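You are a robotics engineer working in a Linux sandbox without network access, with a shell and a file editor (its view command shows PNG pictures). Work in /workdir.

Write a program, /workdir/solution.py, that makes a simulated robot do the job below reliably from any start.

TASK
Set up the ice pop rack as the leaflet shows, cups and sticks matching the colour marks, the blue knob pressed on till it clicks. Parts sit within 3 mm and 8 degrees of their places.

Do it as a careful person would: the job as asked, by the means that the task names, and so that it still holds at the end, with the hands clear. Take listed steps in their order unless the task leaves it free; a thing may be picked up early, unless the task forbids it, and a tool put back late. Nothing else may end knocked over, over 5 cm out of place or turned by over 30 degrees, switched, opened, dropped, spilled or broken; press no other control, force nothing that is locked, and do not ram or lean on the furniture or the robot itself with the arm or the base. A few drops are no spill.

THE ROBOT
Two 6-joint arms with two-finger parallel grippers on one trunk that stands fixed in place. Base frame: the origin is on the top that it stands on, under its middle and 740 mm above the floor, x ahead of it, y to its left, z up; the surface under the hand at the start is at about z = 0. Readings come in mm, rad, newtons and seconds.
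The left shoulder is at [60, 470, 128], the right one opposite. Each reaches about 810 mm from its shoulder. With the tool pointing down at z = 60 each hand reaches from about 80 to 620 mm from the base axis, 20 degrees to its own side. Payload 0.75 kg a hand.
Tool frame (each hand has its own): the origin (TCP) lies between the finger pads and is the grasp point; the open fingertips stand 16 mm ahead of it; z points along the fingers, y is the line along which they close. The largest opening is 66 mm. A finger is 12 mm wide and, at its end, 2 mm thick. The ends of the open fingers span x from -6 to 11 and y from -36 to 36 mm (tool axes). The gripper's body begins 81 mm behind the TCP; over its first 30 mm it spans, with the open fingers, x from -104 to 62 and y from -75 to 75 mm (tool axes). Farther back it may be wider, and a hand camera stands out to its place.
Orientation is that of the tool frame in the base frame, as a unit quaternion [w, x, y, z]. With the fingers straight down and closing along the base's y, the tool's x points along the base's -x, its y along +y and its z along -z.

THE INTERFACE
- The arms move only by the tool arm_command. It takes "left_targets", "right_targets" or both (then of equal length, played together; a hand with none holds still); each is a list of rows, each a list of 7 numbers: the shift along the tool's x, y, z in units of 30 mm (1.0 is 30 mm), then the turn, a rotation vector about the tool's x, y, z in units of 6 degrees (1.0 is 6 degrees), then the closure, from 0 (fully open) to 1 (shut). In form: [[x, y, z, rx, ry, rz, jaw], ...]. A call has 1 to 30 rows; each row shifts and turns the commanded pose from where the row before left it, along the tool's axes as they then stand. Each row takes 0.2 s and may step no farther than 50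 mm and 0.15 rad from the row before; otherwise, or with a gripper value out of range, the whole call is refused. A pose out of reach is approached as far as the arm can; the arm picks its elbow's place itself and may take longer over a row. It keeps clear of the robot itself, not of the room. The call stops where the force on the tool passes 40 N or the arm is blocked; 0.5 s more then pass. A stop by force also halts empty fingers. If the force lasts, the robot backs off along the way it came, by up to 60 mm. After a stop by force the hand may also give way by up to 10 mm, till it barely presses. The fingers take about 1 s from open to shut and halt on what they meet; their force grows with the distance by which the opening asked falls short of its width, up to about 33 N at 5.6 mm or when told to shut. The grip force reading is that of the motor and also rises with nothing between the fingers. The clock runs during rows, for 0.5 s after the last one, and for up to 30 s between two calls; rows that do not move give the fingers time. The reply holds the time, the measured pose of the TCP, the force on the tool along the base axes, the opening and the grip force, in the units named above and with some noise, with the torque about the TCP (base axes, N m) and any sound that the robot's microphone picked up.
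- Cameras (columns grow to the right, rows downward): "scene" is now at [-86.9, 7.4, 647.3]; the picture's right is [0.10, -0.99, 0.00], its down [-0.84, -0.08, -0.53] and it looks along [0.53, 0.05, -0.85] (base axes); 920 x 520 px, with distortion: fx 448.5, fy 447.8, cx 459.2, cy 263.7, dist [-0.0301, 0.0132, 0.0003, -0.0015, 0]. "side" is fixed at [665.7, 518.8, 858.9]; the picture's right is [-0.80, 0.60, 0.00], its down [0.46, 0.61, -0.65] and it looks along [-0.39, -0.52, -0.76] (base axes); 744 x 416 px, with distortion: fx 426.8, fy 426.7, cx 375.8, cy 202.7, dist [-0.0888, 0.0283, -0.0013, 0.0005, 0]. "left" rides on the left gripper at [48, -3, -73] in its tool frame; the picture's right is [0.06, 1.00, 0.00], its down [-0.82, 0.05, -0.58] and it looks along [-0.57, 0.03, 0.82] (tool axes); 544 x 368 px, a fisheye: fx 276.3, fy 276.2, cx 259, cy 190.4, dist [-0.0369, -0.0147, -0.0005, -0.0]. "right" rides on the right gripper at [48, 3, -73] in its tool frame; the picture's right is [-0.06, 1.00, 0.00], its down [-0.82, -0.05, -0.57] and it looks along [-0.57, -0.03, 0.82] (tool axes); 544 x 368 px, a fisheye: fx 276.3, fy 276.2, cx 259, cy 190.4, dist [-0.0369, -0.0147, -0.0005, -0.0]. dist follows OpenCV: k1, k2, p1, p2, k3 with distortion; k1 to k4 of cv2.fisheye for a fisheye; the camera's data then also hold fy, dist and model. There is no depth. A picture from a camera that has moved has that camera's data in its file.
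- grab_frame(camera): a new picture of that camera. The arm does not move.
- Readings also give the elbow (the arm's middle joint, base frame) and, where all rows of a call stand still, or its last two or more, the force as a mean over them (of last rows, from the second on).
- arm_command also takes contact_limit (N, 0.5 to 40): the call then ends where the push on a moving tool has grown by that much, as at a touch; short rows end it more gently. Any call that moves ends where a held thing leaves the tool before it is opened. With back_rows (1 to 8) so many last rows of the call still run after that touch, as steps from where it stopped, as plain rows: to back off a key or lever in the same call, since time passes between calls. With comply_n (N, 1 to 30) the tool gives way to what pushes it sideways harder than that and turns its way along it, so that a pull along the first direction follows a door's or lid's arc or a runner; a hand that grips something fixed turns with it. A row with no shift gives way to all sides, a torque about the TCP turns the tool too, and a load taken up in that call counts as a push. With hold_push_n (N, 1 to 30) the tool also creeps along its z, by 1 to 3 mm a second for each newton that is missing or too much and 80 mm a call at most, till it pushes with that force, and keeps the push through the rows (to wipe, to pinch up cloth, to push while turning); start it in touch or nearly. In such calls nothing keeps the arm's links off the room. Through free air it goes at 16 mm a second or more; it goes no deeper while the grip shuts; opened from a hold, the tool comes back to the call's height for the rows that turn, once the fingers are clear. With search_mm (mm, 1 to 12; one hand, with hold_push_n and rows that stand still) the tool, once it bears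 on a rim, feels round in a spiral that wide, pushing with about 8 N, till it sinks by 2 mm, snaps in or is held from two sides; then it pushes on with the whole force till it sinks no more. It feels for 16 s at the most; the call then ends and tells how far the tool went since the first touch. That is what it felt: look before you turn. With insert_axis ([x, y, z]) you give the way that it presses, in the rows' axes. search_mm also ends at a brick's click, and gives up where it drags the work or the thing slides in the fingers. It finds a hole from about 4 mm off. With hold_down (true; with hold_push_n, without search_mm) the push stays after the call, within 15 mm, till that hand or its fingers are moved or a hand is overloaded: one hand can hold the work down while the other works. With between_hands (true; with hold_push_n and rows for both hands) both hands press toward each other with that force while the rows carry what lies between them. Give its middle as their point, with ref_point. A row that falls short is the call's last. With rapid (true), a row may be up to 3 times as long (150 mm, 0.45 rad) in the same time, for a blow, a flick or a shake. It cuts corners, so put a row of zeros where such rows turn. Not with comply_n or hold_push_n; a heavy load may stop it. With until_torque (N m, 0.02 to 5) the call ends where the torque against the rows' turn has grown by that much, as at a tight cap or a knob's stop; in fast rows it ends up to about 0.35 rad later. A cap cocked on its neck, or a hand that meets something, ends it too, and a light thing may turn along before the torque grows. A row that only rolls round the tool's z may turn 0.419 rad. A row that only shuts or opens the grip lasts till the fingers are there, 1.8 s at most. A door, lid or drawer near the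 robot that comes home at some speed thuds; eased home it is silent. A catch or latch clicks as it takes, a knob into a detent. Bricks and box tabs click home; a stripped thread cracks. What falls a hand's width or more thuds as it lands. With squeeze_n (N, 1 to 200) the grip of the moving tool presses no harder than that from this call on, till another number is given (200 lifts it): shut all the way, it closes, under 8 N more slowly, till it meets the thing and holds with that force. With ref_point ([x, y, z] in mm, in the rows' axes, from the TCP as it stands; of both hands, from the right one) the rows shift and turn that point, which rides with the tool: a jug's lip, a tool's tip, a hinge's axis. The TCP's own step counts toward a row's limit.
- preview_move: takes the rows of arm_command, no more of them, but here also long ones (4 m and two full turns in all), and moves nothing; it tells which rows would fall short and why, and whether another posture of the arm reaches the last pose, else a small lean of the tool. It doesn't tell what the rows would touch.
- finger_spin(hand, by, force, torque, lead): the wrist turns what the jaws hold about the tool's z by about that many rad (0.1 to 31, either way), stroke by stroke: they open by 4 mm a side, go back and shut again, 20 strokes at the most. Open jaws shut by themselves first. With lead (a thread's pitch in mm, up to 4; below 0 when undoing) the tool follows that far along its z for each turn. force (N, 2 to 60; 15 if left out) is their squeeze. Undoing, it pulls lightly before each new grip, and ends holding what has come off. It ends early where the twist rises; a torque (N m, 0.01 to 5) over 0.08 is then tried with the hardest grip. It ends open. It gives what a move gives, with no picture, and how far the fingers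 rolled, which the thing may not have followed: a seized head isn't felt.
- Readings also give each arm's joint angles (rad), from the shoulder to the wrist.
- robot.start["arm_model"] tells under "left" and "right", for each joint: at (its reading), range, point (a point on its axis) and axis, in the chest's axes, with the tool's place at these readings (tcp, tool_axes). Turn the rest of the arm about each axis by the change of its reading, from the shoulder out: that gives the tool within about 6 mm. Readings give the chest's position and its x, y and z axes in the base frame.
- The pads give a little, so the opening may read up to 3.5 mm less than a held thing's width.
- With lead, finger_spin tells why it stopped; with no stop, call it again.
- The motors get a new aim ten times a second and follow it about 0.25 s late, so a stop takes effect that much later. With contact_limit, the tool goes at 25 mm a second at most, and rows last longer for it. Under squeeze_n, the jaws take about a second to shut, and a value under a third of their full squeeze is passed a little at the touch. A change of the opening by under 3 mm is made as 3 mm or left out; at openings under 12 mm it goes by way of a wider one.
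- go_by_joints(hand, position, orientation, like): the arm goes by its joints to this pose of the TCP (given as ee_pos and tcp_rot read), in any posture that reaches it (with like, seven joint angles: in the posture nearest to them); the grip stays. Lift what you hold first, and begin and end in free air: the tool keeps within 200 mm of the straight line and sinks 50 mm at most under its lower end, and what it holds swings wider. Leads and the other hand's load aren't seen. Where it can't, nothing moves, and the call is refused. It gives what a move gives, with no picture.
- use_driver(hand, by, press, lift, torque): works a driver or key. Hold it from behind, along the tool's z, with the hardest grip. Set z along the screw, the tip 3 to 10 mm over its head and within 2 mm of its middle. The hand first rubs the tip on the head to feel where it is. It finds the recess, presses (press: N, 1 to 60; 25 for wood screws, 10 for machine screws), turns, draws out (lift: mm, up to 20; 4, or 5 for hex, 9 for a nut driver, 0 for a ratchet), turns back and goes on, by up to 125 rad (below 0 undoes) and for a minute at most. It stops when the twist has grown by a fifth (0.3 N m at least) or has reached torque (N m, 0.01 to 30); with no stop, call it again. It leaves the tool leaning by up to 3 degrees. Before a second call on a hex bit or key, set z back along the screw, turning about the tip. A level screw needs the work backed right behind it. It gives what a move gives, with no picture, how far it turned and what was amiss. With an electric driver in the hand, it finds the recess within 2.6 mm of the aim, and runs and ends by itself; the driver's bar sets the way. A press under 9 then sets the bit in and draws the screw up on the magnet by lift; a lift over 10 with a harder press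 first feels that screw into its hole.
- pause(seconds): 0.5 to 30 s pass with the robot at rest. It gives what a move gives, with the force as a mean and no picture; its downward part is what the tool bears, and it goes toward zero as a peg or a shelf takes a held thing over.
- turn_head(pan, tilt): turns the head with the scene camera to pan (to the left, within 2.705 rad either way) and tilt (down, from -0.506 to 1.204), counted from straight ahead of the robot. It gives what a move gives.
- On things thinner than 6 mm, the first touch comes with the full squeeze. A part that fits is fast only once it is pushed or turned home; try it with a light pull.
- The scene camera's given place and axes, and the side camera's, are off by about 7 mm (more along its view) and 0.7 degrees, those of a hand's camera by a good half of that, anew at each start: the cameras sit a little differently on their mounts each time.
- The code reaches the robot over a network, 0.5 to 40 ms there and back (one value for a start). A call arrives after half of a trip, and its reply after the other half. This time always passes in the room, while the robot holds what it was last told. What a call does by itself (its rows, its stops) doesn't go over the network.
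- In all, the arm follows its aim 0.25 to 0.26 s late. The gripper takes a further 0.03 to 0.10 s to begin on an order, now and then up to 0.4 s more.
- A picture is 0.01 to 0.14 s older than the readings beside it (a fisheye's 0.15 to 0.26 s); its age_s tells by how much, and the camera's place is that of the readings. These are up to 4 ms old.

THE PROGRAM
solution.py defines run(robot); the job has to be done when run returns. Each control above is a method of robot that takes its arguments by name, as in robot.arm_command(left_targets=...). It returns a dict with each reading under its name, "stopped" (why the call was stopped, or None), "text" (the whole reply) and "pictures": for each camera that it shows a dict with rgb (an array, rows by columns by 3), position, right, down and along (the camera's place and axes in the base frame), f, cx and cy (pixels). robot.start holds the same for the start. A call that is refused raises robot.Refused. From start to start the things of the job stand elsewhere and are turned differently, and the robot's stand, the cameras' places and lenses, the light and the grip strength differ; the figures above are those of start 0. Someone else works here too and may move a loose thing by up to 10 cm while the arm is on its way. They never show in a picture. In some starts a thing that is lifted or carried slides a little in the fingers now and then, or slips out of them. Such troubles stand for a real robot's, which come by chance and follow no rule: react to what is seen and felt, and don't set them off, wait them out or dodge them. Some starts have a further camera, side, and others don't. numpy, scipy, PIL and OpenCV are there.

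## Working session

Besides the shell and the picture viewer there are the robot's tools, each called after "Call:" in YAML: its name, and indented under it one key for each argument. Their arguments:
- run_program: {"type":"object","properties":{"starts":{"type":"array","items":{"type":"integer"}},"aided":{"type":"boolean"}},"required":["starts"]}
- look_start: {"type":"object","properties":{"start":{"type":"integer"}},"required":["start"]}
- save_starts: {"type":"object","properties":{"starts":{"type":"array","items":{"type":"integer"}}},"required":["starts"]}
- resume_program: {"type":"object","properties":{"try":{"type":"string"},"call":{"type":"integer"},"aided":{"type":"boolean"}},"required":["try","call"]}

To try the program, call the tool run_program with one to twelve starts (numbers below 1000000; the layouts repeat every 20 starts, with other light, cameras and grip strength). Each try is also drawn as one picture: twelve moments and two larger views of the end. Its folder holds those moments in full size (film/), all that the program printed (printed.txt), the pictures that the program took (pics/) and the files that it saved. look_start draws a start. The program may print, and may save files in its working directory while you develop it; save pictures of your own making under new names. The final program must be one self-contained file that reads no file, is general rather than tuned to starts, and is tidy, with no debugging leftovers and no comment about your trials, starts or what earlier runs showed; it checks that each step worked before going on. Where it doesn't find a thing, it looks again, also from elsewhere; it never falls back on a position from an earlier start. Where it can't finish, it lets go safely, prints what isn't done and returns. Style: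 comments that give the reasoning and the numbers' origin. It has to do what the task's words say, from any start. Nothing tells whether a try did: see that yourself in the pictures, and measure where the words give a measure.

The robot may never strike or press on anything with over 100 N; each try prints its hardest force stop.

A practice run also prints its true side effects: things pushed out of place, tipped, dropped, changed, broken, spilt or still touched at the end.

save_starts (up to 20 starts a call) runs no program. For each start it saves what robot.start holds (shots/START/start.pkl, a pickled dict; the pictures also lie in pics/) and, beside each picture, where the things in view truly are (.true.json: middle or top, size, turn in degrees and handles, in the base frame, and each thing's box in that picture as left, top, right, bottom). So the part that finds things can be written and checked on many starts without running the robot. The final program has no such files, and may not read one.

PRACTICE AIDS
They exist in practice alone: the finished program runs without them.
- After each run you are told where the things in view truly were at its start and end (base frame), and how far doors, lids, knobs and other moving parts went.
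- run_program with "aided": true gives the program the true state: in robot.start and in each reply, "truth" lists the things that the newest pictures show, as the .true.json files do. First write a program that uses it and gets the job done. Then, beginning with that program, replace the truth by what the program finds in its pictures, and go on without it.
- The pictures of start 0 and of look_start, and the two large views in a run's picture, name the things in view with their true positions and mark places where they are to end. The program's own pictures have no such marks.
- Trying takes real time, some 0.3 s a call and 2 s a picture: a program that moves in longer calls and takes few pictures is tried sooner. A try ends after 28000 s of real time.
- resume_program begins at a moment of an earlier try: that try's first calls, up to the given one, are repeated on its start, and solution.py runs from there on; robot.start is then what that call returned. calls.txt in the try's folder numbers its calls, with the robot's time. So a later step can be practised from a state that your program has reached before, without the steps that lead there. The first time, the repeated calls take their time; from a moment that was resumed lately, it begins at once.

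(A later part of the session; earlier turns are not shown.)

```bash
cd /workdir; cat src/80_job*
```

```text
# ---------------------------------------------------------------- the job

Seat = collections.namedtuple("Seat", "kind colour y z")   # where a part's top ends up, in the rack's frame


def fitted_mount(nominal, shots):
    """A hand camera's pose in the tool's frame, from the fingers' outlines in a list of (picture, opening)."""
    def sights(d):
        return [Sight(view, blade, inv(nominal @ nudge(d)) @ pose((0, side * opening / 2, 0)), [], "dark")
                for view, opening in shots for side, blade in FINGER_BLADES.items()]

    # The task's 4 mm and 0.4 degrees are only the usual error; the search goes to three times that.
    return nominal @ nudge(search_and_fit(sights, [3.5, 3.5, 6, 0.004, 0.004, 0.004], 20000, 16).x)


def camera_error(view, rack, spread):
    """The fit of a nudge to a picture's camera that brings the rack's edges to where they show."""
    return search_and_fit(lambda d: [sight(view, RACK.shape, rack, view.covers, camera=view.T @ nudge(d))],
                          spread, 12000, 10)


class Job:
    def __init__(self, robot):
        self.robot, self.world = robot, World()
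        self.arms = [Arm(robot, hand) for hand in SIDES]
        self.head_error = np.eye(4)
        self.handled, self.trail = None, None   # the part last gone for, and where it last was

    # ---- looking and getting about

    def look(self, arm=None):
        """A picture from an arm's camera, or from the head's."""
        camera = arm.hand if arm else "scene"
        covers = self.rest_of_robot(arm)
        if arm:
            covers.append((fingers(round(arm.opening), 1.0), arm.tool))
        view = View(self.robot.grab_frame(camera=camera)["pictures"][camera], covers)
        view.T = arm.tool @ arm.mount if arm else view.T @ self.head_error
        return view

    def rest_of_robot(self, arm):
        return [(STAND, np.eye(4))] + [body for other in self.arms if other is not arm for body in other.bodies()]

    def obstacles(self, arm):
        return self.world.bodies() + self.rest_of_robot(arm)

    def travel(self, arm, goal, opening=None):
        """Take an arm to these joint angles, with the other one parked. Gives whether it got there."""
        if goal is not PARKED:
            for other in self.arms:
                if other is not arm:
                    self.park(other)
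        for _ in range(3):
            path = way_between(arm, goal, max(opening or 0, arm.opening), self.obstacles(arm))
            if path is None:
                note("no way")  #D
                return False
            if opening is not None:
                arm.jaw = 1 - opening / WIDEST
            if arm.follow(path):
                return True
        return False

    def park(self, arm):
        if np.abs(arm.q - PARKED).max() > 0.15 and not self.travel(arm, PARKED):
            raise Unfinished(f"the {arm.hand} arm finds no free way back")

    def can_stand(self, arm, tool, room):
        q = joints_for(arm.hand, tool)
        bodies = arm_bodies(arm.hand, q, WIDEST)
        return (leeway(q) > 0.1 and lowest(bodies[:3]) > 110 and self.world.is_indoors(tool)
                and arm_clearance(bodies, self.obstacles(arm), room + 1) > room)

    # ---- getting to know the table and the robot

    def find_fixtures(self):
        """Find the rack and the leaflet, turning the head where they don't show."""
        world = self.world
        for head in (None, (0.0, 1.0), (0.4, 0.95), (-0.4, 0.95), (0.0, 0.75)):
            if head:
                self.robot.turn_head(pan=head[0], tilt=head[1])
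            view = self.look()
            world.find_table(view)
            if world.find_rack(view) and world.find_leaflet(view):
                return view
        raise Unfinished("the rack or its leaflet is not to be seen")

    def shoot_rack(self, arm):
        """Pictures of the rack from three sides, with the angles read and the opening, which differs in each."""
        side, shots = SIDES[arm.hand], []
        for at, camera_side, lean, opening in (((0, 150, 125), 90, 10, 66), ((-90, 90, 125), 170, 5, 50),
                                               ((0, 70, 120), 90, 35, 34)):
            wanted = self.world.rack.T @ tool_pose(np.multiply(at, (1, side, 1)), side * camera_side * DEG, lean * DEG)
            inward = unit((shoulder(arm.hand) - wanted[:3, 3]) * (1, 1, 0))
            tools = (shifted(wanted, by * inward) for by in range(0, 240, 20))
            tool = next((T for T in tools if self.can_stand(arm, T, 30)), None)
            if tool is not None and self.travel(arm, joints_for(arm.hand, tool), opening):
                shots.append((self.look(arm), arm.angles, arm.opening))
        return shots

    def calibrate(self, scene):
        """The readings are off by some degrees in each joint, and each camera sits a little off its mount.
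        The fingers show how a hand's camera sits, and the rack, seen from three sides by each, shows the rest."""
        world, sightings = self.world, []
        guess = np.r_[world.rack.T[:2, 3], heading(world.rack.T[:, 0])]

        def errors(x):
            """In standard deviations, for the rack's x, y and heading and the twelve joints' offsets."""
            rack, offsets = pose((x[0], x[1], DECK), rot_z(x[2])), dict(zip(self.arms, x[3:].reshape(2, 6)))
            found = [miss(tool_at(arm.hand, angles + offsets[arm]) @ arm.mount, rack @ inv(seen), (0, 0, 100))
                     / np.repeat([0.8, 0.005], 3) for arm, angles, seen in sightings]
            return np.r_[(x[:3] - guess) / (12, 12, 0.015), x[3:] / np.tile(np.repeat([0.012, 0.04], 3), 2), *found]

        for arm in self.arms:
            shots = self.shoot_rack(arm)
            arm.mount = fitted_mount(arm.mount, [(view, opening) for view, _, opening in shots])
            for view, angles, opening in shots:
                tool = tool_at(arm.hand, angles + arm.offsets)
                view.T, view.covers = tool @ arm.mount, [(fingers(round(opening), 1.0), tool)]
                known = any(a is arm for a, _, _ in sightings)
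                found = camera_error(view, world.rack.T, np.repeat([4, 0.015] if known else [9, 0.04], 3))
                note("rack", found.x * [1, 1, 1, 57, 57, 57], found.shares[0])  #D
                show("cal", [sight(view, RACK.shape, world.rack.T, view.covers, camera=view.T @ nudge(found.x))])  #D
                if found.shares[0] > 0.55:
                    sightings.append((arm, angles, inv(view.T @ nudge(found.x)) @ world.rack.T))
                    x = least_squares(errors, np.r_[guess, np.zeros(12)], loss="soft_l1", f_scale=2).x
                    world.rack.T = pose((x[0], x[1], DECK), rot_z(x[2]))
                    self.arms[0].offsets, self.arms[1].offsets = x[3:].reshape(2, 6)
            if not any(a is arm for a, _, _ in sightings):
                raise Unfinished(f"the {arm.hand} hand's camera doesn't make out the rack")
        note("offsets", x[:2], x[2:] / DEG, "\n", errors(x)[15:].reshape(-1, 6))  #D
        self.head_error = nudge(camera_error(scene, world.rack.T, [5, 5, 9, 0.008, 0.008, 0.008]).x)
        note("head", as_nudge(self.head_error) * [1, 1, 1, 57, 57, 57])  #D
        scene = View(scene.picture, scene.covers)
        scene.T = scene.T @ self.head_error
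        world.find_table(scene)
        world.find_leaflet(scene)
        return scene

    def survey(self):
        for arm in self.arms:
            self.park(arm)
        view = self.look()
        self.world.update(view)
        show_world("survey", self.world, view)  #D
        return view

    def unseen(self, view, points):
        """Which points a picture doesn't show."""
        own = apply(inv(view.T), points)
        reach = 380 if view.fisheye else np.inf   # from farther, a stick's handle is under 9 pixels wide in a fisheye
        hidden = ~view.shows(view.lens(own), 15) | (own[:, 2] < 20) | (norm(own, axis=1) > reach)
        for shape, T in view.covers + self.world.bodies():
            back = inv(T)
            hidden[~hidden] = shape.hides(apply(back, view.T[:3, 3]), apply(back, points[~hidden]))
        return hidden

    def hunt(self, wanted):
        """Look for missing things with the head, then with the hands: where one was lost or the head can't see."""
        world, view = self.world, self.survey()
        if all(t.T is not None for t in wanted):
            return
        grid = np.array(list(itertools.product(range(-40, 720, 22), range(-700, 701, 22), [8.0])))
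        grid = grid[(world.inside_table(grid) > 30) & (STAND.distance(grid) > 10)]
        for shape, T in world.bodies():
            grid = grid[shape.distance(apply(inv(T), grid)) > 6]
        behind, aside = apply(inv(world.leaflet.T), grid)[:, :2].T
        grid = grid[behind < np.where(np.abs(aside) < 210, 0, 150)]
        worth = 0.05 + self.unseen(view, grid)
        if self.handled in wanted:
            worth *= 1 + 8 * np.exp(-(norm(grid[:, :2] - self.trail[:2], axis=1) / 150) ** 2)
        lens, rng = self.look(self.arms[0]), np.random.default_rng(len(grid))
        for _ in range(14):
            options = []
            for target in rng.choice(grid, 150, p=worth / worth.sum()):
                arm = self.arms[rng.integers(2)]
                tool = tool_pose((0, 0, 0), rng.uniform(-np.pi, np.pi), rng.uniform(-35, 25) * DEG)
                # The clearest part of a hand's picture lies 15 degrees off the fingers' way, beside their tips.
                sightline = tool[:3, :3] @ (-0.26, 0, 0.97)
                tool[:3, 3] = target - rng.uniform(220, 280) * sightline - tool[:3, :3] @ arm.mount[:3, 3]
                if self.can_stand(arm, tool, 25):
                    lens.T, lens.covers = tool @ arm.mount, [(fingers(WIDEST), tool)]
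                    options.append((worth @ self.unseen(lens, grid), arm, tool))
            _, arm, tool = min(options, key=lambda o: o[0], default=(0, None, None))
            if arm and self.travel(arm, joints_for(arm.hand, tool), WIDEST):
                view = self.look(arm)
                world.update(view, 400)
                show_world("hunt", world, view)  #D
                if all(t.T is not None for t in wanted):
                    return
                worth[~self.unseen(view, grid)] *= 0.15

    # ---- taking and putting

    def take(self, thing, carry):
        """Look at a part from close by, and lift it. Gives False, with empty hands, where it is not as planned."""
        world, arm, grasp = self.world, carry.arm, carry.grasp
        planned = carry.tool @ inv(grasp.tool)
        view = self.look(arm)
        world.seek(view, thing)
        show_world("hover", world, view, thing)  #D
        for back, slack in ((22, 20), (0, 6)):
            if thing.T is None:
                break
            T = thing.kind.nearest(thing.T, planned)
            tool, (far, turn) = T @ grasp.tool, gap(T, planned)
            settled = thing.kind.nearest(world.settled(thing), T)
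            room = room_for(arm, settled @ grasp.tool, grasp.opening, world.bodies([thing]))
            note("seen off by", as_nudge(inv(planned) @ T) * [1, 1, 1, 57, 57, 57])  #D
            if far > slack or turn > 20 * DEG or room < -2:
                break
            planned = T
            if back:
                if not arm.glide(backed_off(tool, back)):
                    break
                view = self.look(arm)
                world.recheck(view, thing)
                show_world("near", world, view, thing)  #D
                continue
            if arm.close_in(tool):
                arm.set_jaws(0)
                note("width", arm.opening, miss(arm.tool, tool, PAD) * [1, 1, 1, 57, 57, 57])  #D
                # The pads give, so the opening reads about 1.2 mm less than the width.
                if abs(arm.opening + 1.2 - grasp.width) < 3:
                    # Shutting centres the part between the fingers and squares it to them.
                    d = as_nudge(inv(arm.tool) @ tool) * (1, 0, 1, 0, 1, 0)
                    rise = Place(world, thing, T).rise
                    arm.load, arm.grip, arm.width = thing, nudge(d) @ inv(grasp.tool), arm.opening
                    thing.T, thing.held, thing.home = None, True, None
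                    # A stick that is jammed aslant in a slot comes out along its own length.
                    way = T[:3, 2] / T[2, 2] if thing.kind is STICK and leans(T) else UP
                    arm.glide(shifted(arm.tool, (rise + 4) * way), 10)
                    return True
                arm.set_jaws(grasp.opening)
        if gap(arm.tool, backed_off(carry.tool, STANDOFF))[0] > 15:
            arm.glide(backed_off(arm.tool, 40))
        return False

    def see_grip(self, arm, view):
        """Measure how the part sits in the fingers; it may have slid or swung."""
        thing, about = arm.load, apply(inv(arm.grip), PAD)
        holders = [t for t in (self.world.rack, self.world.guide) if t.T is not None]
        covers = view.covers[-1:] + [(t.kind.shape, t.T) for t in holders]

        def sights(d):
            return [sight(view, thing.kind.shape, arm.tool @ varied(arm.grip, d, about), covers, thing.colour)]

        # The knob is too short and round to show a small swing.
        swing = 0.004 if thing.kind is KNOB else 0.03
        near = fit(sights, [2.5, 1, 2.5, 0.025, swing, 0.025], (10, 5, 3))
        wide = search_and_fit(sights, [5, 1, 6, 0.025, 8 * swing, 0.025], 1500, 2)
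        found = wide if wide.shares[0] > near.shares[0] + 0.1 else near
        note("grip", found.x * [1, 1, 1, 57, 57, 57], near.shares[0], wide.shares[0])  #D
        if found.shares[0] > 0.3:
            arm.grip = varied(arm.grip, found.x, about)
        view.covers.append((thing.kind.hull, arm.tool @ arm.grip))

    def see_holder(self, arm, view, holder, seat):
        """Where a hand's picture puts a seat of the rack or the guide, or None. What is left of the arm's error
        cancels that way, since the held part is measured in the same picture."""
        shape = GUIDE_HOLES if holder.kind is GUIDE else holder.kind.shape
        covers, about = self.world.covers(view, [holder]), apply(inv(holder.T), seat[:3, 3])
        T = shifted(holder.T, arm.drift)
        found = fit(lambda d: [sight(view, shape, varied(T, d, about), covers)],
                    [2.5, 2.5, 1.5, 0.012, 0.012, 0.012], (8, 4, 3))
        note("holder", (found.x + np.r_[arm.drift, 0, 0, 0]) * [1, 1, 1, 57, 57, 57], found.shares[0], np.diag(found.spread)[:3] ** 0.5)  #D
        self.last = sight(view, shape, varied(T, found.x, about), covers)  #D
        if found.shares[0] < 0.35 or np.diag(found.spread)[:2].max() > 1:
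            return None
        seen = varied(shifted(seat, arm.drift), found.x, (0, 0, 0))
        arm.drift = arm.drift + 0.3 * found.x[:3]
        return seen

    def insert(self, arm, place, nominal):
        """Line the held part up over its seat by sight, and feel it down. Gives whether it went in."""
        kind = arm.load.kind
< truncated lines 277-353 >
...(entry.height + 10 - height()) * UP), 10)
        return False

    def set_down(self, arm, T):
        """Put the held part on the table, after a look at the spot. Gives whether it got there."""
        world, view = self.world, self.look(arm)
        self.see_grip(arm, view)
        world.update(view, 260)
        if (clearance([(arm.load.kind.hull, T)], world.bodies([world.battens]), 5) < 5
                or room_for(arm, shifted(T, 3 * UP) @ inv(arm.grip), arm.width + 6, world.bodies()) < 0
                or not arm.glide(shifted(T, 8 * UP) @ inv(arm.grip))):
            return False
        arm.trim(shifted(T, 8 * UP) @ inv(arm.grip), PAD, (5, 5, 3, 0.025, 0.025, 0.1))
        arm.feel(shifted(T, -4 * UP) @ inv(arm.grip), 3, 4)
        note("set down", (arm.tool @ arm.grip)[2, 3] - T[2, 3])  #D
        return True

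    def let_go(self, arm):
        thing, arm.load = arm.load, None
        thing.T, thing.held = arm.tool @ arm.grip, False
        self.trail = thing.middle
        arm.set_jaws(arm.width + 15)
        arm.glide(backed_off(arm.tool, STANDOFF - 10), 8)

    def put(self, arm, place, T):
        """Take the held part to a place and let go of it there. Gives False, still holding it, where that fails."""
        thing, over = arm.load, shifted(T, (place.rise + 8) * UP)
        if not self.travel(arm, joints_for(arm.hand, over @ inv(arm.grip))):
            return False
        arm.clicked = False
        if not (self.insert(arm, place, T) if place.holder else self.set_down(arm, T)):
            return False
        locks = place.holder and thing.kind is KNOB
        if locks:
            arm.press(35)   # short of the robot's stop at 40 N, after which it would back off and pull at the knob
        self.let_go(arm)
        if locks and not arm.clicked:
            # The knob may have slid in the grip; the shut fingertips can't slide past its top.
            start = arm.tool
            tips = pose(T[:3, 3] + 8 * UP - start[:3, :3] @ PAD, start[:3, :3])
            arm.set_jaws(0)
            arm.glide(shifted(tips, 10 * UP))
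            arm.trim(shifted(tips, 10 * UP), PAD, (1.5, 1.5, 3, 0.05, 0.05, 0.05))
            arm.feel(shifted(tips, -4 * UP), 4)
            arm.press(40)
            arm.glide(start)
        return True

    def put_aside(self, arm, origin):
        """Put the held part where its grip allows, so that it can be taken anew."""
        options = [(place.penalty + awkwardness(arm.hand, T @ inv(arm.grip), place.rise), place, T)
                   for place in stopovers(self.world, arm.load, True) + origin for T in place.kind.alike(place.T)]
        roomy = ((place, T) for cost, place, T in sorted(options, key=lambda o: o[0])
                 if cost < np.inf and room_for(arm, T @ inv(arm.grip), arm.width + 15, place.others) > 1)
        if any(self.put(arm, place, T) for place, T in itertools.islice(roomy, 3)):
            return
        # It may have slid in the fingers so far that it fits no place; then open table takes it as it hangs.
        tools = (tool_pose((*xy, 140), side * DEG, lean * DEG) for xy in free_spots(self.world, arm.load)
                 for lean in (0, 20) for side in range(0, 360, 45))
        if not any(self.can_stand(arm, T, 25) and self.travel(arm, joints_for(arm.hand, T)) for T in tools):
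            raise Unfinished(f"there is no place to put {arm.load} down")
        note("LET DOWN")  #D
        self.let_down(arm)

    def let_down(self, arm):
        """Lower the held part till it or the hand touches something, and let go."""
        arm.feel(shifted(arm.tool, -lowest(arm.bodies()) * UP), 6, 4)
        self.let_go(arm)

    def drag(self, thing):
        """Draw a part that no grasp reaches toward open table, with the shut fingertips pressed on its top."""
        world, plan = self.world, best_drag(self.world, self.arms, thing)
        if plan is None:
            raise Unfinished(f"neither hand gets at {thing}")
        arm, tool, by = plan
        note("===== drag", thing, thing.middle, arm.hand, by, tool[:3, 2])  #D
        self.handled, self.trail = thing, thing.middle
        world.setbacks.append(tool)
        if not self.travel(arm, joints_for(arm.hand, backed_off(tool, STANDOFF)), 0):
            return
        planned, view = thing.T, self.look(arm)
        world.seek(view, thing)
        show_world("hover", world, view, thing)  #D
        if (thing.T is None or norm(thing.middle - self.trail) > 10
                or thing.T[:3, 2] @ planned[:3, 2] < np.cos(15 * DEG)):
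            return
        tool = shifted(tool, (top_of(thing.kind, thing.T) - top_of(thing.kind, planned)) * (1, 1, 0))
        if not arm.glide(shifted(tool, 12 * UP)):
            return
        arm.trim(shifted(tool, 12 * UP), PAD, (1.5, 1.5, 4, 0.05, 0.05, 0.05))
        arm.feel(shifted(tool, -5 * UP), 3, 4)
        note("pressed", miss(arm.tool, tool, PAD), arm.reply[arm.hand + "_contact_force"])  #D
        arm.wipe(by, 14)
        note("dragged", miss(arm.tool, shifted(tool, by), PAD), arm.reply[arm.hand + "_contact_force"])  #D
        arm.glide(backed_off(shifted(arm.tool, 15 * UP), 40))
        thing.T = shifted(thing.T, by)
        view = self.look(arm)
        world.seek(view, thing)
        show_world("hover", world, view, thing)  #D

    def check(self, arm, thing, seat):
        """See whether a part sits in its seat. The seats centre the parts, so one that is off is far off."""
        world, view = self.world, self.look(arm)
        nominal = self.seat_pose(seat)
        thing.T = nominal
        seen = self.see_holder(arm, view, world.guide if seat.kind is GUIDE else self.holder(seat), nominal)
        if seat.kind is GUIDE:
            T, there = seen, nominal
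        else:
            there = shifted(nominal, arm.drift) if seen is None else seen
            T, share = world.refine(view, thing.kind, there, thing.colour, [thing])
            show("check", [self.last, sight(view, thing.kind.shape, T, world.covers(view, [thing]), thing.colour)])  #D
            note("share", share)  #D
            T = T if share > 0.4 else None
        if T is not None and (seat.kind is not KNOB or arm.clicked):
            # One picture tells a thing's distance far less well than its direction.
            off, sightline = T[:3, 3] - there[:3, 3], unit(there[:3, 3] - view.T[:3, 3])
            note("check", thing, off, norm(np.cross(off, sightline)), off @ sightline, gap(there, thing.kind.nearest(T, there))[1] / DEG)  #D
            turn = gap(there, thing.kind.nearest(T, there))[1]
            if norm(np.cross(off, sightline)) < 3 and abs(off @ sightline) < 7 and turn < 12 * DEG:
                thing.home = seat
                return True
        note("CHECK FAILED")  #D
        world.seek(view, thing)
        return False

    def review(self, stick):
        """Look at a seated stick once more: each one that goes in jogs the others, and a slot lets its stick turn
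        by 10 degrees. One that stands askew is gripped and turned square. Gives whether it was found right."""
        world, place = self.world, Place(self.world, stick, stick.T, self.world.guide)
        carry = best_carry(self.arms, place, place)
        if not carry:
            return True
        arm, grasp = carry.arm, carry.grasp
        note("===== review", stick, stick.home.y, arm.hand, grasp.width, round(grasp.lean / DEG), round(float(carry.cost), 1))  #D
        if not self.travel(arm, joints_for(arm.hand, backed_off(carry.tool, STANDOFF)), grasp.opening):
            return False
        view = self.look(arm)
        T, share = world.refine(view, STICK, shifted(carry.end, arm.drift), stick.colour, [stick])
        show("review", [sight(view, STICK.shape, T, world.covers(view, [stick]), stick.colour)])  #D
        note("turned", as_nudge(inv(carry.end) @ T) * [1, 1, 1, 57, 57, 57], share)  #D
        if share < 0.4 or gap(T, carry.end)[0] > 9:
            note("CHECK FAILED")  #D
            stick.home = None
            world.seek(view, stick)
            return False
        # The task allows 8 degrees; half of that leaves room for the picture's error and a last jog.
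        if gap(T, carry.end)[1] < 4 * DEG:
            return True
        tool, square = T @ grasp.tool, pose(T[:3, 3], carry.end[:3, :3])
        if arm.glide(backed_off(tool, 22)) and arm.close_in(tool):
            arm.set_jaws(0)
            goal = square @ inv(T) @ arm.tool
            arm.glide(goal)
            arm.trim(goal, PAD, (2.5, 2.5, 2.5, 0.05, 0.05, 0.025), 2)
            note("SQUARED", arm.opening, miss(arm.tool, goal, PAD) * [1, 1, 1, 57, 57, 57])  #D
            arm.set_jaws(grasp.opening)
        arm.glide(backed_off(arm.tool, STANDOFF - 10), 8)
        return False

    # ---- the leaflet's steps

    def seat_pose(self, seat):
        if seat.kind in (KNOB, STICK):
            return self.world.guide.T @ pose((0, seat.y, seat.z - 20))
        return self.world.rack.T @ pose((0, seat.y, seat.z))

    def holder(self, seat):
        return self.world.guide if seat.kind in (KNOB, STICK) else self.world.rack

    def seats(self):
        """In the leaflet's order: left cups, right cups, guide, knob, left sticks, right sticks."""
        marks = list(zip(self.world.marks, SLOTS))
        return ([Seat(CUP, colour, y, 12) for colour, y in marks]
                + [Seat(GUIDE, "pale", 0, 20), Seat(KNOB, "blue", 0, 46)]
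                + [Seat(STICK, colour, y, 48) for colour, y in marks])

    def open_seats(self):
        return [seat for seat in self.seats() if all(t.home != seat for t in self.world.loose)]

    def next_carry(self, seat):
        """The part to move next for a seat, and its carry, which is None where no grasp serves."""
        world, goal = self.world, self.seat_pose(seat)
        things = [t for t in world.loose if (t.kind, t.colour) == seat[:2] and not t.home]
        if missing := [t for t in things if t.T is None]:
            self.hunt(missing)
        # Of two like parts, one that is on its way goes first, else the one farther to the seat's side.
        # One that lies on the rack can't be left there.
        known = sorted((t for t in things if t.T is not None),
                       key=lambda t: (t is not self.handled, -t.middle[1] * seat.y))
        known = [t for t in known if t.middle[2] > DECK] or known
        if not known:
            raise Unfinished(f"{things[0]} is not to be found")
        if strays := world.strays_at(known[0], goal):
            note("STRAY", strays[0])  #D
            return strays[0], best_way_aside(world, self.arms, strays[0])
        for thing in known:
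            if route := best_route(world, self.arms, thing, Place(world, thing, goal, self.holder(seat))):
                self.route = route  #D
                return thing, route[0]
        return known[0], None

    def work_on(self, seat):
        """Carry a part one stage toward a seat, or out of its way."""
        self.route = []  #D
        world, (thing, carry) = self.world, self.next_carry(seat)
        if carry is None:
            return self.drag(thing)
        note("=====", thing, thing.middle, seat.y, [(c.arm.hand, c.grasp.width, round(c.grasp.lean / DEG), round(float(c.cost), 1)) for c in self.route or [carry]])  #D
        self.handled, self.trail = thing, thing.middle
        arm, homeward = carry.arm, gap(carry.end, self.seat_pose(seat))[0] < 1
        if not self.travel(arm, joints_for(arm.hand, backed_off(carry.tool, STANDOFF)), carry.grasp.opening):
            world.setbacks.append(carry.tool)
            return
        if homeward and gap(thing.T, carry.end)[0] < 12 and self.check(arm, thing, seat):
            return
        origin = [Place(world, thing, carry.tool @ inv(carry.grasp.tool))] * (thing.kind is GUIDE)
        with self.minding_slips(arm):
            if not self.take(thing, carry):
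                world.setbacks.append(carry.tool)
            elif not self.put(arm, carry.place, carry.end):
                world.setbacks.append(carry.end @ carry.grasp.tool)
                self.put_aside(arm, origin)
            elif homeward:
                self.check(arm, thing, seat)

    @contextlib.contextmanager
    def minding_slips(self, arm):
        try:
            yield
        except Slipped:
            note("SLIPPED", arm.reply["text"].split("time_s")[0], arm.tool[:3, 3])  #D
            arm.load.held, arm.load = False, None
            self.trail = arm.tool[:3, 3]
            arm.glide(shifted(arm.tool, 30 * UP))

    def get_ready(self):
        if dev_resume(self): return  #D
        for arm in self.arms:
            self.park(arm)
        scene = self.find_fixtures()
        self.world.update(scene)
        scene = self.calibrate(scene)
        for thing in self.world.loose:
            thing.T = None
        self.world.update(scene)
        show_world("survey", self.world, scene)  #D

    def fill_seats(self):
        tries = collections.Counter()
        while seats := self.open_seats():
            dev_dump(self)  #D
            if not tries[seats[0]]:
                self.world.setbacks = []
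            tries[seats[0]] += 1
            if tries[seats[0]] > 16:
                raise Unfinished(f"16 tries did not get the {seats[0].kind.name} into its place")
            self.work_on(seats[0])
            # With the hands out of the way, the head sees whether the parts are all still where they were left.
            self.survey()

    def work(self):
        self.get_ready()
        for _ in range(5):
            self.fill_seats()
            sticks = sorted((t for t in self.world.pops if t.kind is STICK), key=lambda t: t.home.y)
            right = [self.review(stick) for stick in sticks]
            self.survey()
            if all(right) and not self.open_seats():
                return
        raise Unfinished("the sticks were not all seen to stand square in their slots")

    def withdraw(self):
        """Put down whatever is held, at the worst on what lies under it, and get the hands clear."""
        for arm in sorted(self.arms, key=lambda a: a.load is None):
            with contextlib.suppress(Unfinished, self.robot.Refused), self.minding_slips(arm):
                if arm.load:
                    self.put_aside(arm, [])
            with contextlib.suppress(Unfinished, self.robot.Refused), self.minding_slips(arm):
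                if arm.load:
                    self.let_down(arm)
                self.park(arm)


def run(robot):
    robot = dev_begin(robot)  #D
    job = Job(robot)
    try:
        job.work()
        print("The rack is set up.")
    except Exception as trouble:   # whatever it is, nothing may be left hanging in a hand
        note("FAILED", _tb.format_exc())  #D
        job.withdraw()
        print(f"Not finished: {trouble}.")
        for thing in job.world.pops + [job.world.guide, job.world.knob]:
            if not thing.home:
                print(f"Not in its place: {thing}.")
    finally:  #D
        dev_end(job)  #D
```

```bash
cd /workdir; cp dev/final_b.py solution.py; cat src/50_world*
```

```text
# ---------------------------------------------------------------- what stands where

class Unfinished(Exception):
    """The job cannot be carried on."""


class Thing:
    def __init__(self, kind, colour, T=None):
        self.kind, self.colour = kind, colour
        self.T = T            # None while it is not known, or in a hand
        self.held = False
        self.home = None      # its seat, once it has been seen to sit there

    def __str__(self):
        return f"the {self.colour} {self.kind.name}" if self.colour in POP_COLOURS else f"the {self.kind.name}"

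    @property
    def middle(self):
        return apply(self.T, self.kind.hull.middle)

    @property
    def body(self):
        return self.kind.hull, self.T


# A guess is `likely` if it is a socket's pose, or one in which the thing was last seen.
Guess = collections.namedtuple("Guess", "kind T rarity likely")


def is_near(view, kind, T, pixel):
    return norm(view.pixels(T[:3, 3]) - pixel) < (kind.hull.radius + 12) * view.scale(T[:3, 3])


class World:
    def __init__(self):
        self.rack, self.leaflet = Thing(RACK, "pale"), Thing(LEAFLET, "pale")
        self.guide, self.battens, self.knob = Thing(GUIDE, "pale"), Thing(BATTENS, "wood"), Thing(KNOB, "blue")
        self.rests = [Thing(kind, "wood") for kind in 2 * (CUP_REST, STICK_REST)]
        self.pops = [Thing(kind, colour) for kind in (CUP, STICK) for colour in 2 * POP_COLOURS]
        self.loose = self.rests + [self.guide] + self.pops + [self.knob]
        self.marks = []       # the colour of the mark at each of SLOTS
        self.setbacks = []    # poses of the tool at which the present step has failed
        self.table = None     # the table's edges, as rows of outward normal and offset

    def known(self, but=()):
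        return [t for t in [self.rack, self.leaflet, self.battens] + self.loose if t.T is not None and t not in but]

    def bodies(self, but=()):
        return [t.body for t in self.known(but)]

    def inside_table(self, points):
        """How far within the table's edges points lie."""
        return -(np.asarray(points)[..., :2] @ self.table[:, :2].T + self.table[:, 2]).max(-1)

    def is_indoors(self, tool):
        """Whether a hand is well over the table from fingertips to wrist; walls stand at two of its edges."""
        return (self.inside_table(apply(tool, [(0, 0, -80), (0, 0, -HAND)])) > (110, 45)).all()

    def bad_luck(self, tool):
        """A cost that makes the next try come from another side, where glare or a bad angle spoilt the last."""
        gaps = [gap(tool, T) for T in self.setbacks]
        count = sum(np.exp(-(far / 40) ** 2 - (turn / (20 * DEG)) ** 2) for far, turn in gaps)
        return 1.25 * count * (count + 1)

    def sockets(self, kind, but=()):
        """The holders and poses in which a part of this kind could be standing, and none is known to."""
        found = [(holder, holder.T @ pose((0, y, z))) for holder in self.known(but) if tilt(holder.T) < 10 * DEG
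                 for part, y, z in SOCKETS.get(holder.kind, ()) if part is kind]
        return [(holder, T) for holder, T in found
                if not any(t.kind is kind and norm(t.T[:3, 3] - T[:3, 3]) < 15 for t in self.known(but))]

    def strays_at(self, thing, T):
        """The parts that have come to stand or lie where this one is to go."""
        return [t for t in self.known([thing]) if t.kind in (CUP, STICK, KNOB) and not t.home
                and clearance([(thing.kind.hull, T)], [t.body], 2) < 2]

    def settled(self, thing):
        """Where a thing has to be, given what bears it. A picture may put it some mm into that, which is more
        than the fingers have to spare."""
        for _, T in self.sockets(thing.kind, [thing]):
            if norm(T[:3, 3] - thing.T[:3, 3]) < 12 and tilt(thing.T) < 7 * DEG:
                return thing.kind.nearest(T, thing.T)
        bodies = [(thing.kind.hull, shifted(thing.T, lift * UP)) for lift in range(9)]
        bodies = [body for body in bodies if lowest([body]) > -0.5] or bodies[-1:]
        return next((body for body in bodies if clearance([body], self.bodies([thing]), 0) > -0.5), bodies[0])[1]

    # ---- the fixed things, from a picture of the whole table

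    def find_table(self, view):
        mask = cv2.morphologyEx(view.table.astype(np.uint8), cv2.MORPH_OPEN, np.ones((9, 9), np.uint8))
        _, labels, stats, _ = cv2.connectedComponentsWithStats(mask)
        v, u = np.nonzero((labels > 0) & (stats[labels, 4] > 1500) & (np.indices(mask.shape) % 4 == 0).all(0))
        self.table = ConvexHull(view.on_level(np.c_[u, v], 0)[:, :2]).equations

    def find_rack(self, view):
        """Look for a row of six colour marks, two of each colour, with grey between and around them."""
        pop = cv2.GaussianBlur(sum(view.paint(c) for c in POP_COLOURS), (0, 0), 1.5)
        marks = np.array([(-34.7, y, -7) for y in SLOTS])
        around = np.array([(-34.7, 0, -7), (-34.7, 135, -7), (-34.7, -135, -7), *(marks + (0, 0, -22))])
        places = np.array(list(itertools.product(range(120, 620, 5), range(-380, 380, 5), [DECK]))).reshape(100, -1, 3)
        tries = []
        for yaw in np.arange(-40, 41, 2.5) * DEG:
            on, off = ([sample(pop, view.pixels(places + p)) for p in ps @ rot_z(yaw).T] for ps in (marks, around))
            score = np.sum(on, 0) - np.sum(off, 0)
            tries.append((score.max(), pose(places.reshape(-1, 3)[score.argmax()], rot_z(yaw))))
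        for _, T in sorted(tries, key=lambda t: -t[0])[:5]:
            found = fit(lambda d: [sight(view, RACK.shape, varied(T, d, (0, 0, 0)), view.covers)],
                        [10, 10, 8, 0.012, 0.012, 0.04], (6, 4, 3))
            T = varied(T, found.x, (0, 0, 0))
            shares = np.array([sample(view.paint(c), view.pixels(apply(T, marks))[None])[0] for c in POP_COLOURS])
            colours = [POP_COLOURS[i] for i in shares.argmax(0)]
            if found.shares[0] > 0.5 and shares.max(0).min() > 0.3 and sorted(colours) == sorted(2 * POP_COLOURS):
                self.marks = colours
                self.rack.T = pose(view.on_level(view.pixels(T[:3, 3]), DECK)[0], rot_z(heading(T[:, 0])))
                return True
        return False

    def find_leaflet(self, view):
        """The leaflet is the big pale board behind the rack."""
        hidden = grown(view.silhouette(view.covers + [self.rack.body]), 2)
        pale = cv2.GaussianBlur(view.paint("pale"), (0, 0), 2)
        value = np.pad(((2 * pale - 1) * ~hidden).astype(np.float32)[1:-1, 1:-1], 1)
        face = np.array([(148 * h, y, 257 * h) for h in np.linspace(0.03, 0.97, 9) for y in np.linspace(-200, 200, 13)])
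        places = np.array(list(itertools.product(range(60, 460, 10), range(-300, 300, 10), [-DECK])))
        places = apply(self.rack.T, places)[:, None]
        tries = []
        for yaw in np.arange(-30, 31, 5) * DEG:
            score = sample(value, view.pixels(places + face @ rot_z(yaw).T)).sum(1)
            tries.append((score.max(), pose(places[score.argmax(), 0], rot_z(yaw))))
        fits = [(fit(lambda d: [sight(view, LEAFLET.shape, varied(T, d, (0, 0, 0)), view.covers, "pale")],
                     [20, 20, 2, 0.005, 0.01, 0.1], (16, 8, 4)), T) for _, T in sorted(tries, key=lambda t: -t[0])[:3]]
        found, T = max(fits, key=lambda f: f[0].shares[0])
        if found.shares[0] > 0.35:
            self.leaflet.T = varied(T, found.x, (0, 0, 0))
        return self.leaflet.T is not None

    # ---- the loose things, from any picture

    def free_pixels(self, view, colour, but=()):
        """Where a colour would be news: over the table, off the robot, and off the known things that have it.
        The floor's tiles are red too."""
        alike = [t.body for t in self.known(but) if t.colour == colour and t.kind is not BATTENS]
        alike += [(MARK.hull, self.rack.T @ pose((0, y, 0))) for y, c in zip(SLOTS, self.marks) if c == colour]
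        taken = view.silhouette(alike)
        if self.guide.home and colour in POP_COLOURS:
            # The guide hides the cups and marks under it, and a stick may stand in front of them.
            hiding = ~grown(view.silhouette([self.guide.body]) == 0, 3)
            taken[hiding] = view.silhouette([b for b in alike if b[1][2, 3] > self.guide.T[2, 3]])[hiding]
        over_table = cv2.resize((self.inside_table(view.ground) > 25).astype(np.uint8), (view.width, view.height))
        return (over_table > 0) & ~(grown(taken, 2) | view.robot)

    def covers(self, view, but=()):
        return view.covers + [(t.kind.shape if t.kind is GUIDE else t.kind.hull, t.T) for t in self.known(but)]

    def refine(self, view, kind, T, colour, but=(), loosely=False):
        """Fit a guessed pose to the edges. Unless `loosely`, the thing is held to that level and tilt."""
        if tilt(T) < 7 * DEG and not loosely:
            T = pose(T[:3, 3], rot_z(heading(T[:, 0])))
        middle, eye = apply(T, kind.hull.middle), view.T[:3, 3]
        sightline = unit(middle - eye)
        covers = [(s, C) for s, C in self.covers(view, but)
                  if norm(np.cross(apply(C, s.middle) - eye, sightline)) < s.radius + kind.hull.radius + 10]
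        # From as far as the head a thing's height can't be told from its distance.
        spread = [8, 8, 10, 0.25, 0.25, 0.25] if loosely else [8, 8, 2.5 if view.fisheye else 0.1, 0.01, 0.01, 0.2]
        reach = int(np.clip(6 * view.scale(middle), 4, 12))

        def sights(d):
            return [sight(view, kind.shape, varied(T, d, kind.hull.middle), covers, colour)]

        found = fit(sights, spread, (reach, (reach + 3) // 2, 3))
        if view.fisheye and leans(T) and found.shares[0] < 0.7:
            # How far a part leans is no more than a guess, till it is seen from close by.
            found = max(found, search_and_fit(sights, [5, 5, 3, 0.12, 0.12, 0.12], 3000), key=lambda f: f.shares[0])
        return varied(T, found.x, kind.hull.middle), found.shares[0]

    def guesses(self, view, kind, pixel):
        """The ways in which a thing of this kind could be standing or lying so as to show at that pixel."""
        for holder, seat in self.sockets(kind):
            # From the head, a rest's place is too unsure to tell a jammed stick from one that stands in it.
            jams = JAMMED if kind is STICK and (view.fisheye or holder.home) else []
            for T, rarity in [(seat, 0)] + [(seat @ jam, 3) for jam in jams]:
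                if is_near(view, kind, T, pixel):
                    yield Guess(kind, T, rarity, True)
        tops = [t for t in self.known() if tilt(t.T) < 10 * DEG and t.kind is not LEAFLET and len(kind.lies) > 1]
        grounds = [(0.0, None)] + [(t.T[2, 3], t) for t in tops] + [(14.0, None)] * (kind is GUIDE)
        for (R, rarity), (level, ground) in itertools.product(kind.lies, grounds):
            height = apply(kind.resting(R, (0, 0), level), kind.hull.middle)[2]
            point = view.on_level(pixel, height)[0]
            xy, ahead = point[:2], (point - view.T[:3, 3]) @ view.rays(pixel)[0]
            if ground and (np.abs(apply(inv(ground.T), point)[:2]) > ground.kind.hull.half[:2] + 10).any():
                continue
            if ahead > 70 and self.inside_table(xy) > 0:
                span = 2 * np.pi / kind.spins if abs(R[2, 2]) > 0.999 else 2 * np.pi
                for yaw in np.arange(0, span - 0.01, (7.5 if kind.hull.radius > 100 else 15) * DEG if span > 1 else 1):
                    yield Guess(kind, kind.resting(rot_z(yaw) @ R, xy, level), rarity + bool(ground), False)

    def explain(self, view, colour, kinds, free, pixel, hints):
        """The kind and pose that best explain the colour round a pixel, or None."""
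        guesses = [g for kind in kinds for g in self.guesses(view, kind, pixel)]
        guesses += [g for g in hints if g.kind in kinds and is_near(view, g.kind, g.T, pixel)]
        if not guesses:
            return None
        radius = max(g.kind.hull.radius * view.scale(g.T[:3, 3]) for g in guesses[::7])
        patch = Patch(view, colour, free, pixel, 1.5 * radius + 4, self.covers(view))
        slid = []
        for g in guesses:
            gain, T = patch.slide(g.kind.hull, g.T, 8 * view.scale(g.T[:3, 3]) if g.likely else 0.7 * radius)
            slid.append((gain, g._replace(T=T)))
        shortlist, taken = [], collections.Counter()
        for _, g in sorted(slid, key=lambda s: -s[0]):
            group = g.kind, g.likely, round(g.T[2, 3]), round(g.T[2, 2], 2)
            taken[group] += 1
            if taken[group] <= 3 and (g.likely or clearance([(g.kind.hull, g.T)], self.bodies(), 0) > -9):
                shortlist.append(g)

        def best(some, count):
            return sorted(some, key=lambda g: -patch.match(g.kind.hull, g.T).gain * (1 - 0.04 * g.rarity))[:count]

        # Sliding misleads where most of a part is sunk in a holder, so the likely guesses get a try as they are.
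        results = []
        for g in best(shortlist, 5) + best([g for g in guesses if g.likely], 2):
            T, share = self.refine(view, g.kind, g.T, colour, loosely=view.fisheye and g.rarity > 1 or leans(g.T))
            results.append((patch.match(g.kind.hull, T), share, g._replace(T=T)))
        most = max((m.shown * m.quality for m, _, _ in results), default=0) + 1
        results = [(m.gain / most + 0.7 * share - 0.04 * g.rarity, g) for m, share, g in results
                   if m.quality > min(0.6, 1.2 - share) and m.shown > np.clip(0.2 * m.whole, 25, 5000) and share > 0.25]
        return max(results, key=lambda r: r[0])[1] if results else None

    def search(self, view, colour, reach, hints):
        """Look for the missing things of one colour, no farther than `reach` from the camera."""
        tried = np.zeros((view.height, view.width), bool)
        for _ in range(16):
            missing = [t for t in self.loose if t.colour == colour and t.T is None and not t.held]
            if not missing:
                return
            free = self.free_pixels(view, colour)
            news = ((view.paint(colour) > 0.5) & free & ~tried).astype(np.uint8)
            count, labels, stats, centres = cv2.connectedComponentsWithStats(cv2.erode(news, np.ones((2, 2), np.uint8)))
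            spots = [i for i in range(1, count) if stats[i, 4] > 15 and self.may_hold_a_thing(view, centres[i], reach)]
            if not spots:
                return
            spot = max(spots, key=lambda i: stats[i, 4])
            found = self.explain(view, colour, {t.kind: t for t in missing}, free, centres[spot], hints)
            if found:
                next(t for t in missing if t.kind is found.kind).T = found.T
            else:
                tried |= grown(labels == spot, 2)

    def may_hold_a_thing(self, view, pixel, reach):
        """Whether a ray gets down to the parts' height over the table within reach, and before the leaflet."""
        eye, back = view.T[:3, 3], inv(self.leaflet.T)
        points = eye + np.arange(40, min(reach, 1500), 20)[:, None] * view.rays(pixel)
        points = points[(points[:, 2] > 0) & (points[:, 2] < 110) & (self.inside_table(points) > 0)]
        return len(points) > 0 and not LEAFLET.hull.hides(apply(back, eye), apply(back, points)).all()

    def recheck(self, view, thing):
        """Follow a known thing by up to a centimetre; forget it where the picture shows that it is gone."""
        hull, scale, pixel = thing.kind.hull, view.scale(thing.middle), view.pixels(thing.middle)
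        if not view.shows(pixel) or apply(inv(view.T), thing.middle)[2] < 20:
            return
        patch = Patch(view, thing.colour, self.free_pixels(view, thing.colour, [thing]), pixel,
                      (hull.radius + 14) * scale + 4, self.covers(view, [thing]))
        before = patch.match(hull, thing.T)
        if before.shown < max(25, 0.3 * before.whole):
            return
        if thing.home:
            if before.quality < 0.55:
                thing.T = thing.home = None
            return
        loosely = view.fisheye and 0.4 < thing.T[2, 2] < 0.995
        T, share = max((self.refine(view, thing.kind, T, thing.colour, [thing], loosely)
                        for T in (thing.T, patch.slide(hull, thing.T, 10 * scale)[1])), key=lambda f: f[1])
        # Edges that fit well make up for a colour that shade or glare has spoilt.
        after, least = patch.match(hull, T), np.clip(1 - share, 0.4, 0.55)
        if max(before.quality, after.quality) < least:
            thing.T = None
        elif after.quality > max(before.quality - 0.05, least) and (loosely or abs(T[2, 3] - thing.T[2, 3]) < 10):
            thing.T = T

    def update(self, view, reach=np.inf, hints=()):
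        """Bring the loose things within `reach` of the camera up to date. Whether parts are still in their seats
        is left to the head: from close by, a few mm of the arm's own error would look like a part out of place.
        The guide stays once it is on its posts, and so do the cups under it."""
        for colour in ("wood", "pale") + POP_COLOURS + ("blue",):
            before = {t: t.T for t in self.loose if t.colour == colour and t.T is not None}
            for thing in before:
                exempt = thing.home and (view.fisheye or self.guide.home and thing.kind in (GUIDE, CUP))
                if norm(thing.middle - view.T[:3, 3]) < reach and not exempt:
                    self.recheck(view, thing)
            self.search(view, colour, reach, hints)
            # Glare can blind a hand's camera to a thing, which is then in the way all the same.
            for thing, T in before.items():
                if view.fisheye and thing.T is None:
                    thing.T = T
        guide = self.guide.T
        if guide is not None and abs(guide[2, 3] - 22) < 6 and tilt(guide) < 5 * DEG:
            self.battens.T = pose((*guide[:2, 3], 14), rot_z(heading(guide[:, 0])))

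    def seek(self, view, thing):
        """Find a thing afresh from close by. Someone may have moved it, and from afar it may have been mistaken."""
        hint = Guess(thing.kind, thing.T, 0 if tilt(thing.T) < 7 * DEG else 1.5, True)
        thing.T = None
        self.update(view, 260, [hint])
```

```bash
cd /workdir; sed -n 274,356p src/80_job*; cat dev/x_gcheck.py; cat dev/hooks.py; cat dev/build.py
```

```text
    def insert(self, arm, place, nominal):
        """Line the held part up over its seat by sight, and feel it down. Gives whether it went in."""
        kind = arm.load.kind
        entry, foot = ENTRIES[kind], -2 * kind.hull.half[2] * UP
        seat = shifted(nominal, arm.drift)

        def look_again():
            nonlocal seat
            view = self.look(arm)
            self.see_grip(arm, view)
            seen = self.see_holder(arm, view, place.holder, nominal)
            show("aim", [self.last, sight(view, arm.load.kind.shape, arm.tool @ arm.grip, view.covers[-2:-1], arm.load.colour)])  #D
            seat = seat if seen is None else seen

        def tool_for(z):
            return seat @ pose((*aside, z)) @ inv(arm.grip)

        def hover():
            """Where the shoulder's arc through the mouth of the seat begins; from 10 mm up the foot doesn't hide it."""
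            return tool_at(arm.hand, swung(arm.hand, joints_for(arm.hand, tool_for(entry.height - 2)), 12))

        def offset():
            return apply(inv(seat) @ arm.tool @ arm.grip, foot) - foot

        def height():
            return offset()[2]

        def astray():
            note("error", miss(arm.tool, hover(), apply(arm.grip, foot)) * [1, 1, 1, 57, 57, 57])  #D
            return np.abs(miss(arm.tool, hover(), apply(arm.grip, foot)) / entry.tolerance).max()

        # The guide hides the whole rack under it, so the rack is looked at past its side.
        over = arm.tool
        if kind is GUIDE:
            arm.glide(shifted(over, -50 * nominal[:3, 0]))
        look_again()
        if kind is GUIDE:
            arm.glide(over)
        # The seat lies a mm or so from where it is seen. Each miss tells where it is not, and the next aim
        # is the spot with the most belief within the play.
        spots = np.array(list(itertools.product(np.arange(-5, 5.1, 0.5), repeat=2)))
        belief = (1 + (spots ** 2).sum(1) / 4) ** -3
        covered = np.exp(-(((spots[:, None] - spots) / entry.play) ** 2).sum(2))
        stray = np.zeros(2)
        for misses in range(10):
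            if kind is STICK and misses in (3, 6):
                # A seated stick may have sprung out and be lying on this slot, hidden by the held one.
                back = arm.q
                self.survey()
                if self.world.strays_at(arm.load, nominal) or not self.travel(arm, back):
                    note("COVERED")  #D
                    return False
            aside = spots[np.argmax(covered @ belief)] - stray
            note("aside", aside)  #D
            deepest = shifted(nominal, (entry.enough - 2) * UP) @ inv(arm.grip)
            if room_for(arm, deepest, arm.width + 6, self.obstacles(arm)) < -1 or not arm.glide(hover(), 10):
                return False
            for _ in range(3):
                arm.trim(hover(), apply(arm.grip, foot), entry.tolerance, 6)
                if arm.reply["stopped"]:   # this high up, only something unforeseen can be in the way
                    return False
                look_again()
                if astray() < 1.5:
                    break
            if arm.dip(height() - max(entry.height - 8, entry.end + 2)):
                note("dipped", apply(inv(seat) @ arm.tool @ arm.grip, foot) - foot, arm.reply[arm.hand + "_contact_force"])  #D
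                for goal, stride in ((entry.end + 8, 12), (entry.end, 4)):
                    if height() > goal + 1 and not arm.feel(tool_for(goal), stride):
                        break
                    note("down", apply(inv(seat) @ arm.tool @ arm.grip, foot) - foot, arm.reply[arm.hand + "_contact_force"])  #D
            if height() > entry.enough:
                note("held back", apply(inv(seat) @ arm.tool @ arm.grip, foot) - foot, arm.reply[arm.hand + "_contact_force"])  #D
                look_again()   # it may be home all the same, if it has slid down in the fingers
            if height() < entry.enough:
                return True
            if height() > entry.height - 8:
                belief *= np.where((np.abs(spots - offset()[:2]) < 0.8 * np.array(entry.play)).all(1), 0.1, 1)
                # About a third of what the arm strays on the way down comes again; the rest is chance.
                stray += np.clip(offset()[:2] - aside - stray, -3, 3) / 3
            arm.glide(shifted(arm.tool, (entry.height + 10 - height()) * UP), 10)
        return False

    def set_down(self, arm, T):
def EXPERIMENT(job):
    for arm in job.arms:
        arm.aim, arm.adrift = arm.angles, True
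    arm, w = job.arms[1], job.world
    arm.drift = np.array([1.08, -0.34, 1.14])
    seat = job.seats()[6]
    job.handled, job.trail = w.guide, job.seat_pose(seat)[:3, 3]
    note("checked", job.check(arm, w.guide, seat), w.guide.T)
    show("gcheck", [job.last])
    job.survey()
    note("after", w.guide.T, [(str(t), t.home and t.home.y) for t in w.pops[:6]])
    raise Unfinished("end of the experiment")


# ---------------------------------------------------------------- development only
import pickle as _pickle, time as _time, traceback as _tb, os as _os
np.set_printoptions(suppress=True, linewidth=200, precision=2)
_D = {"n": 0, "t": 0, "log": [], "pic": 0, "t0": _time.time(), "truth": None, "dir": "."}


def note(*a):
    if _D["dir"] == "." and "f" not in _D:
        _D["f"] = open("notes.txt", "w")
    print(f"[{_D['n']} {_D['t']:.0f}s]", *[f"{x:.2f}" if isinstance(x, float) else x for x in a], flush=True, file=_D.get("f"))


def show(name, sights):
    if not sights or _D["dir"] is None:
        return
    v = sights[0].view
    k = 2 if v.fisheye else 1.5
    im = cv2.resize(v.rgb, None, fx=k, fy=k, interpolation=cv2.INTER_CUBIC)
    for s in sights:
        e = Edges(s, 3)
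        if len(e.points):
            for p, b in zip(e.start, e.choose(s.seen, 1.0)[1]):
                cv2.circle(im, tuple(int(round(x)) for x in ((p + .5) * k - .5) * 8), 7, (255, 0, 255) if b < .3 else (0, 0, 255), -1, cv2.LINE_AA, 3)
    cv2.imwrite(f"{_D['dir']}/v{_D['n']:04d}_{name}.jpg", (im[::-1, ::-1] if v.fisheye else im)[..., ::-1], [1, 80])


def show_world(name, w, v, thing=None):
    ts = [t for t in w.known() if t.kind is not BATTENS and (not v.fisheye or norm(t.middle - v.T[:3, 3]) < 400)]
    show(name, [sight(v, t.kind.shape, t.T, w.covers(v, [t])) for t in ts])
    lost = [str(t) for t in w.loose if t.T is None and not t.held]
    if thing is not None and thing.T is not None:
        tr = [t for t in _D["truth"] or [] if t["name"].endswith(thing.kind.name)]
        tr = min(tr, key=lambda t: norm(thing.middle - t["centre"]), default=None)
        note(name, thing.middle, f"tilt {tilt(thing.T) / DEG:.0f}", *(["true off", thing.middle - tr["centre"], tr["tilt"]] if tr else []), *(["lost", lost] if lost else []))
    else:
        note(name, "lost", lost)


class _Spy:
    def __init__(s, robot):
        s._r, s.start, s.Refused = robot, robot.start, robot.Refused
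        s._add("start", {}, robot.start)

    def _add(s, n, k, r):
        d = {a: b for a, b in r.items() if a != "pictures"}
        d["pictures"] = {c: dict(p, rgb=cv2.imencode(".png", p["rgb"])[1]) for c, p in r.get("pictures", {}).items()}
        _D["log"].append((n, k, d, None))
        _D["t"] = r.get("time_s", _D["t"])
        if "truth" in r and n == "grab_frame":
            _D["truth"] = r["truth"]["things"] if isinstance(r["truth"], dict) else r["truth"]
        extra = [l for l in r.get("text", "").split("\n") if "sound" in l or "hear" in l or "microphone" in l]
        if extra:
            note("SOUND", extra)

    def __getattr__(s, n):
        def f(**k):
            _D["n"] += 1
            try:
                r = getattr(s._r, n)(**k)
            except s.Refused as e:
                note("REFUSED", n, e)
                _D["log"].append((n, k, {"refused": str(e)}, None))
                raise
            s._add(n, k, r)
            return r
        return f


def dev_begin(robot):
    return _Spy(robot)


def dev_end(job):
    note("real", _time.time() - _D["t0"], "cpu", _time.process_time(), "pictures", sum(l[0] == "grab_frame" for l in _D["log"]))
    if _D["dir"] == ".":
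        _pickle.dump(_D["log"], open("log.pkl", "wb"))


def dev_state(job):
    w = job.world
    seats = job.seats()
    return dict(arms=[(a.offsets, a.mount, a.lag.weights, a.lag.spread, a.aim, a.adrift, a.jaw) for a in job.arms],
                things=[(t.T, seats.index(t.home) if t.home else None) for t in [w.rack, w.leaflet, w.battens] + w.loose],
                marks=w.marks, table=w.table, head=job.head_error)


def dev_dump(job):
    _D.setdefault("states", {})[_D["n"]] = _pickle.dumps(dev_state(job))
    if _D["dir"] == ".":
        _pickle.dump(_D["states"], open("states.pkl", "wb"))


def dev_resume(job):
    if "RESUME" not in globals():
        return False
    s, w = _pickle.loads(RESUME), job.world
    w.marks, w.table, job.head_error = s["marks"], s["table"], s["head"]
    for a, v in zip(job.arms, s["arms"]):
        a.offsets, a.mount, a.lag.weights, a.lag.spread, a.aim, a.adrift, a.jaw = v
    for t, (T, h) in zip([w.rack, w.leaflet, w.battens] + w.loose, s["things"]):
        t.T, t.home = T, None if h is None else job.seats()[h]
    if "EXPERIMENT" in globals():
        EXPERIMENT(job)
    return True
# python dev/build.py [final] [RUN:CALL] [extra.py]
import glob,sys,pickle
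s=''.join(open(f).read() for f in sorted(glob.glob('/workdir/src/*.py')))
if 'final' in sys.argv: s=''.join(l for l in s.splitlines(True) if not l.rstrip().endswith('#D'))
else:
    s+=open('/workdir/dev/hooks.py').read()
    for a in sys.argv[1:]:
        if ':' in a:
            from util import rundir;r,c=a.split(':');c=int(c);S=pickle.load(open(rundir(r)+'/states.pkl','rb'))
            if c not in S: sys.exit(f'states: {list(S)}')
            s+=f'\nRESUME={S[c]!r}\n'
        elif a.endswith('.py'): s+='\n'+open(a).read()
compile(s,'solution','exec');open('/workdir/solution.py','w').write(s);print(len(s.splitlines()),'lines')
```

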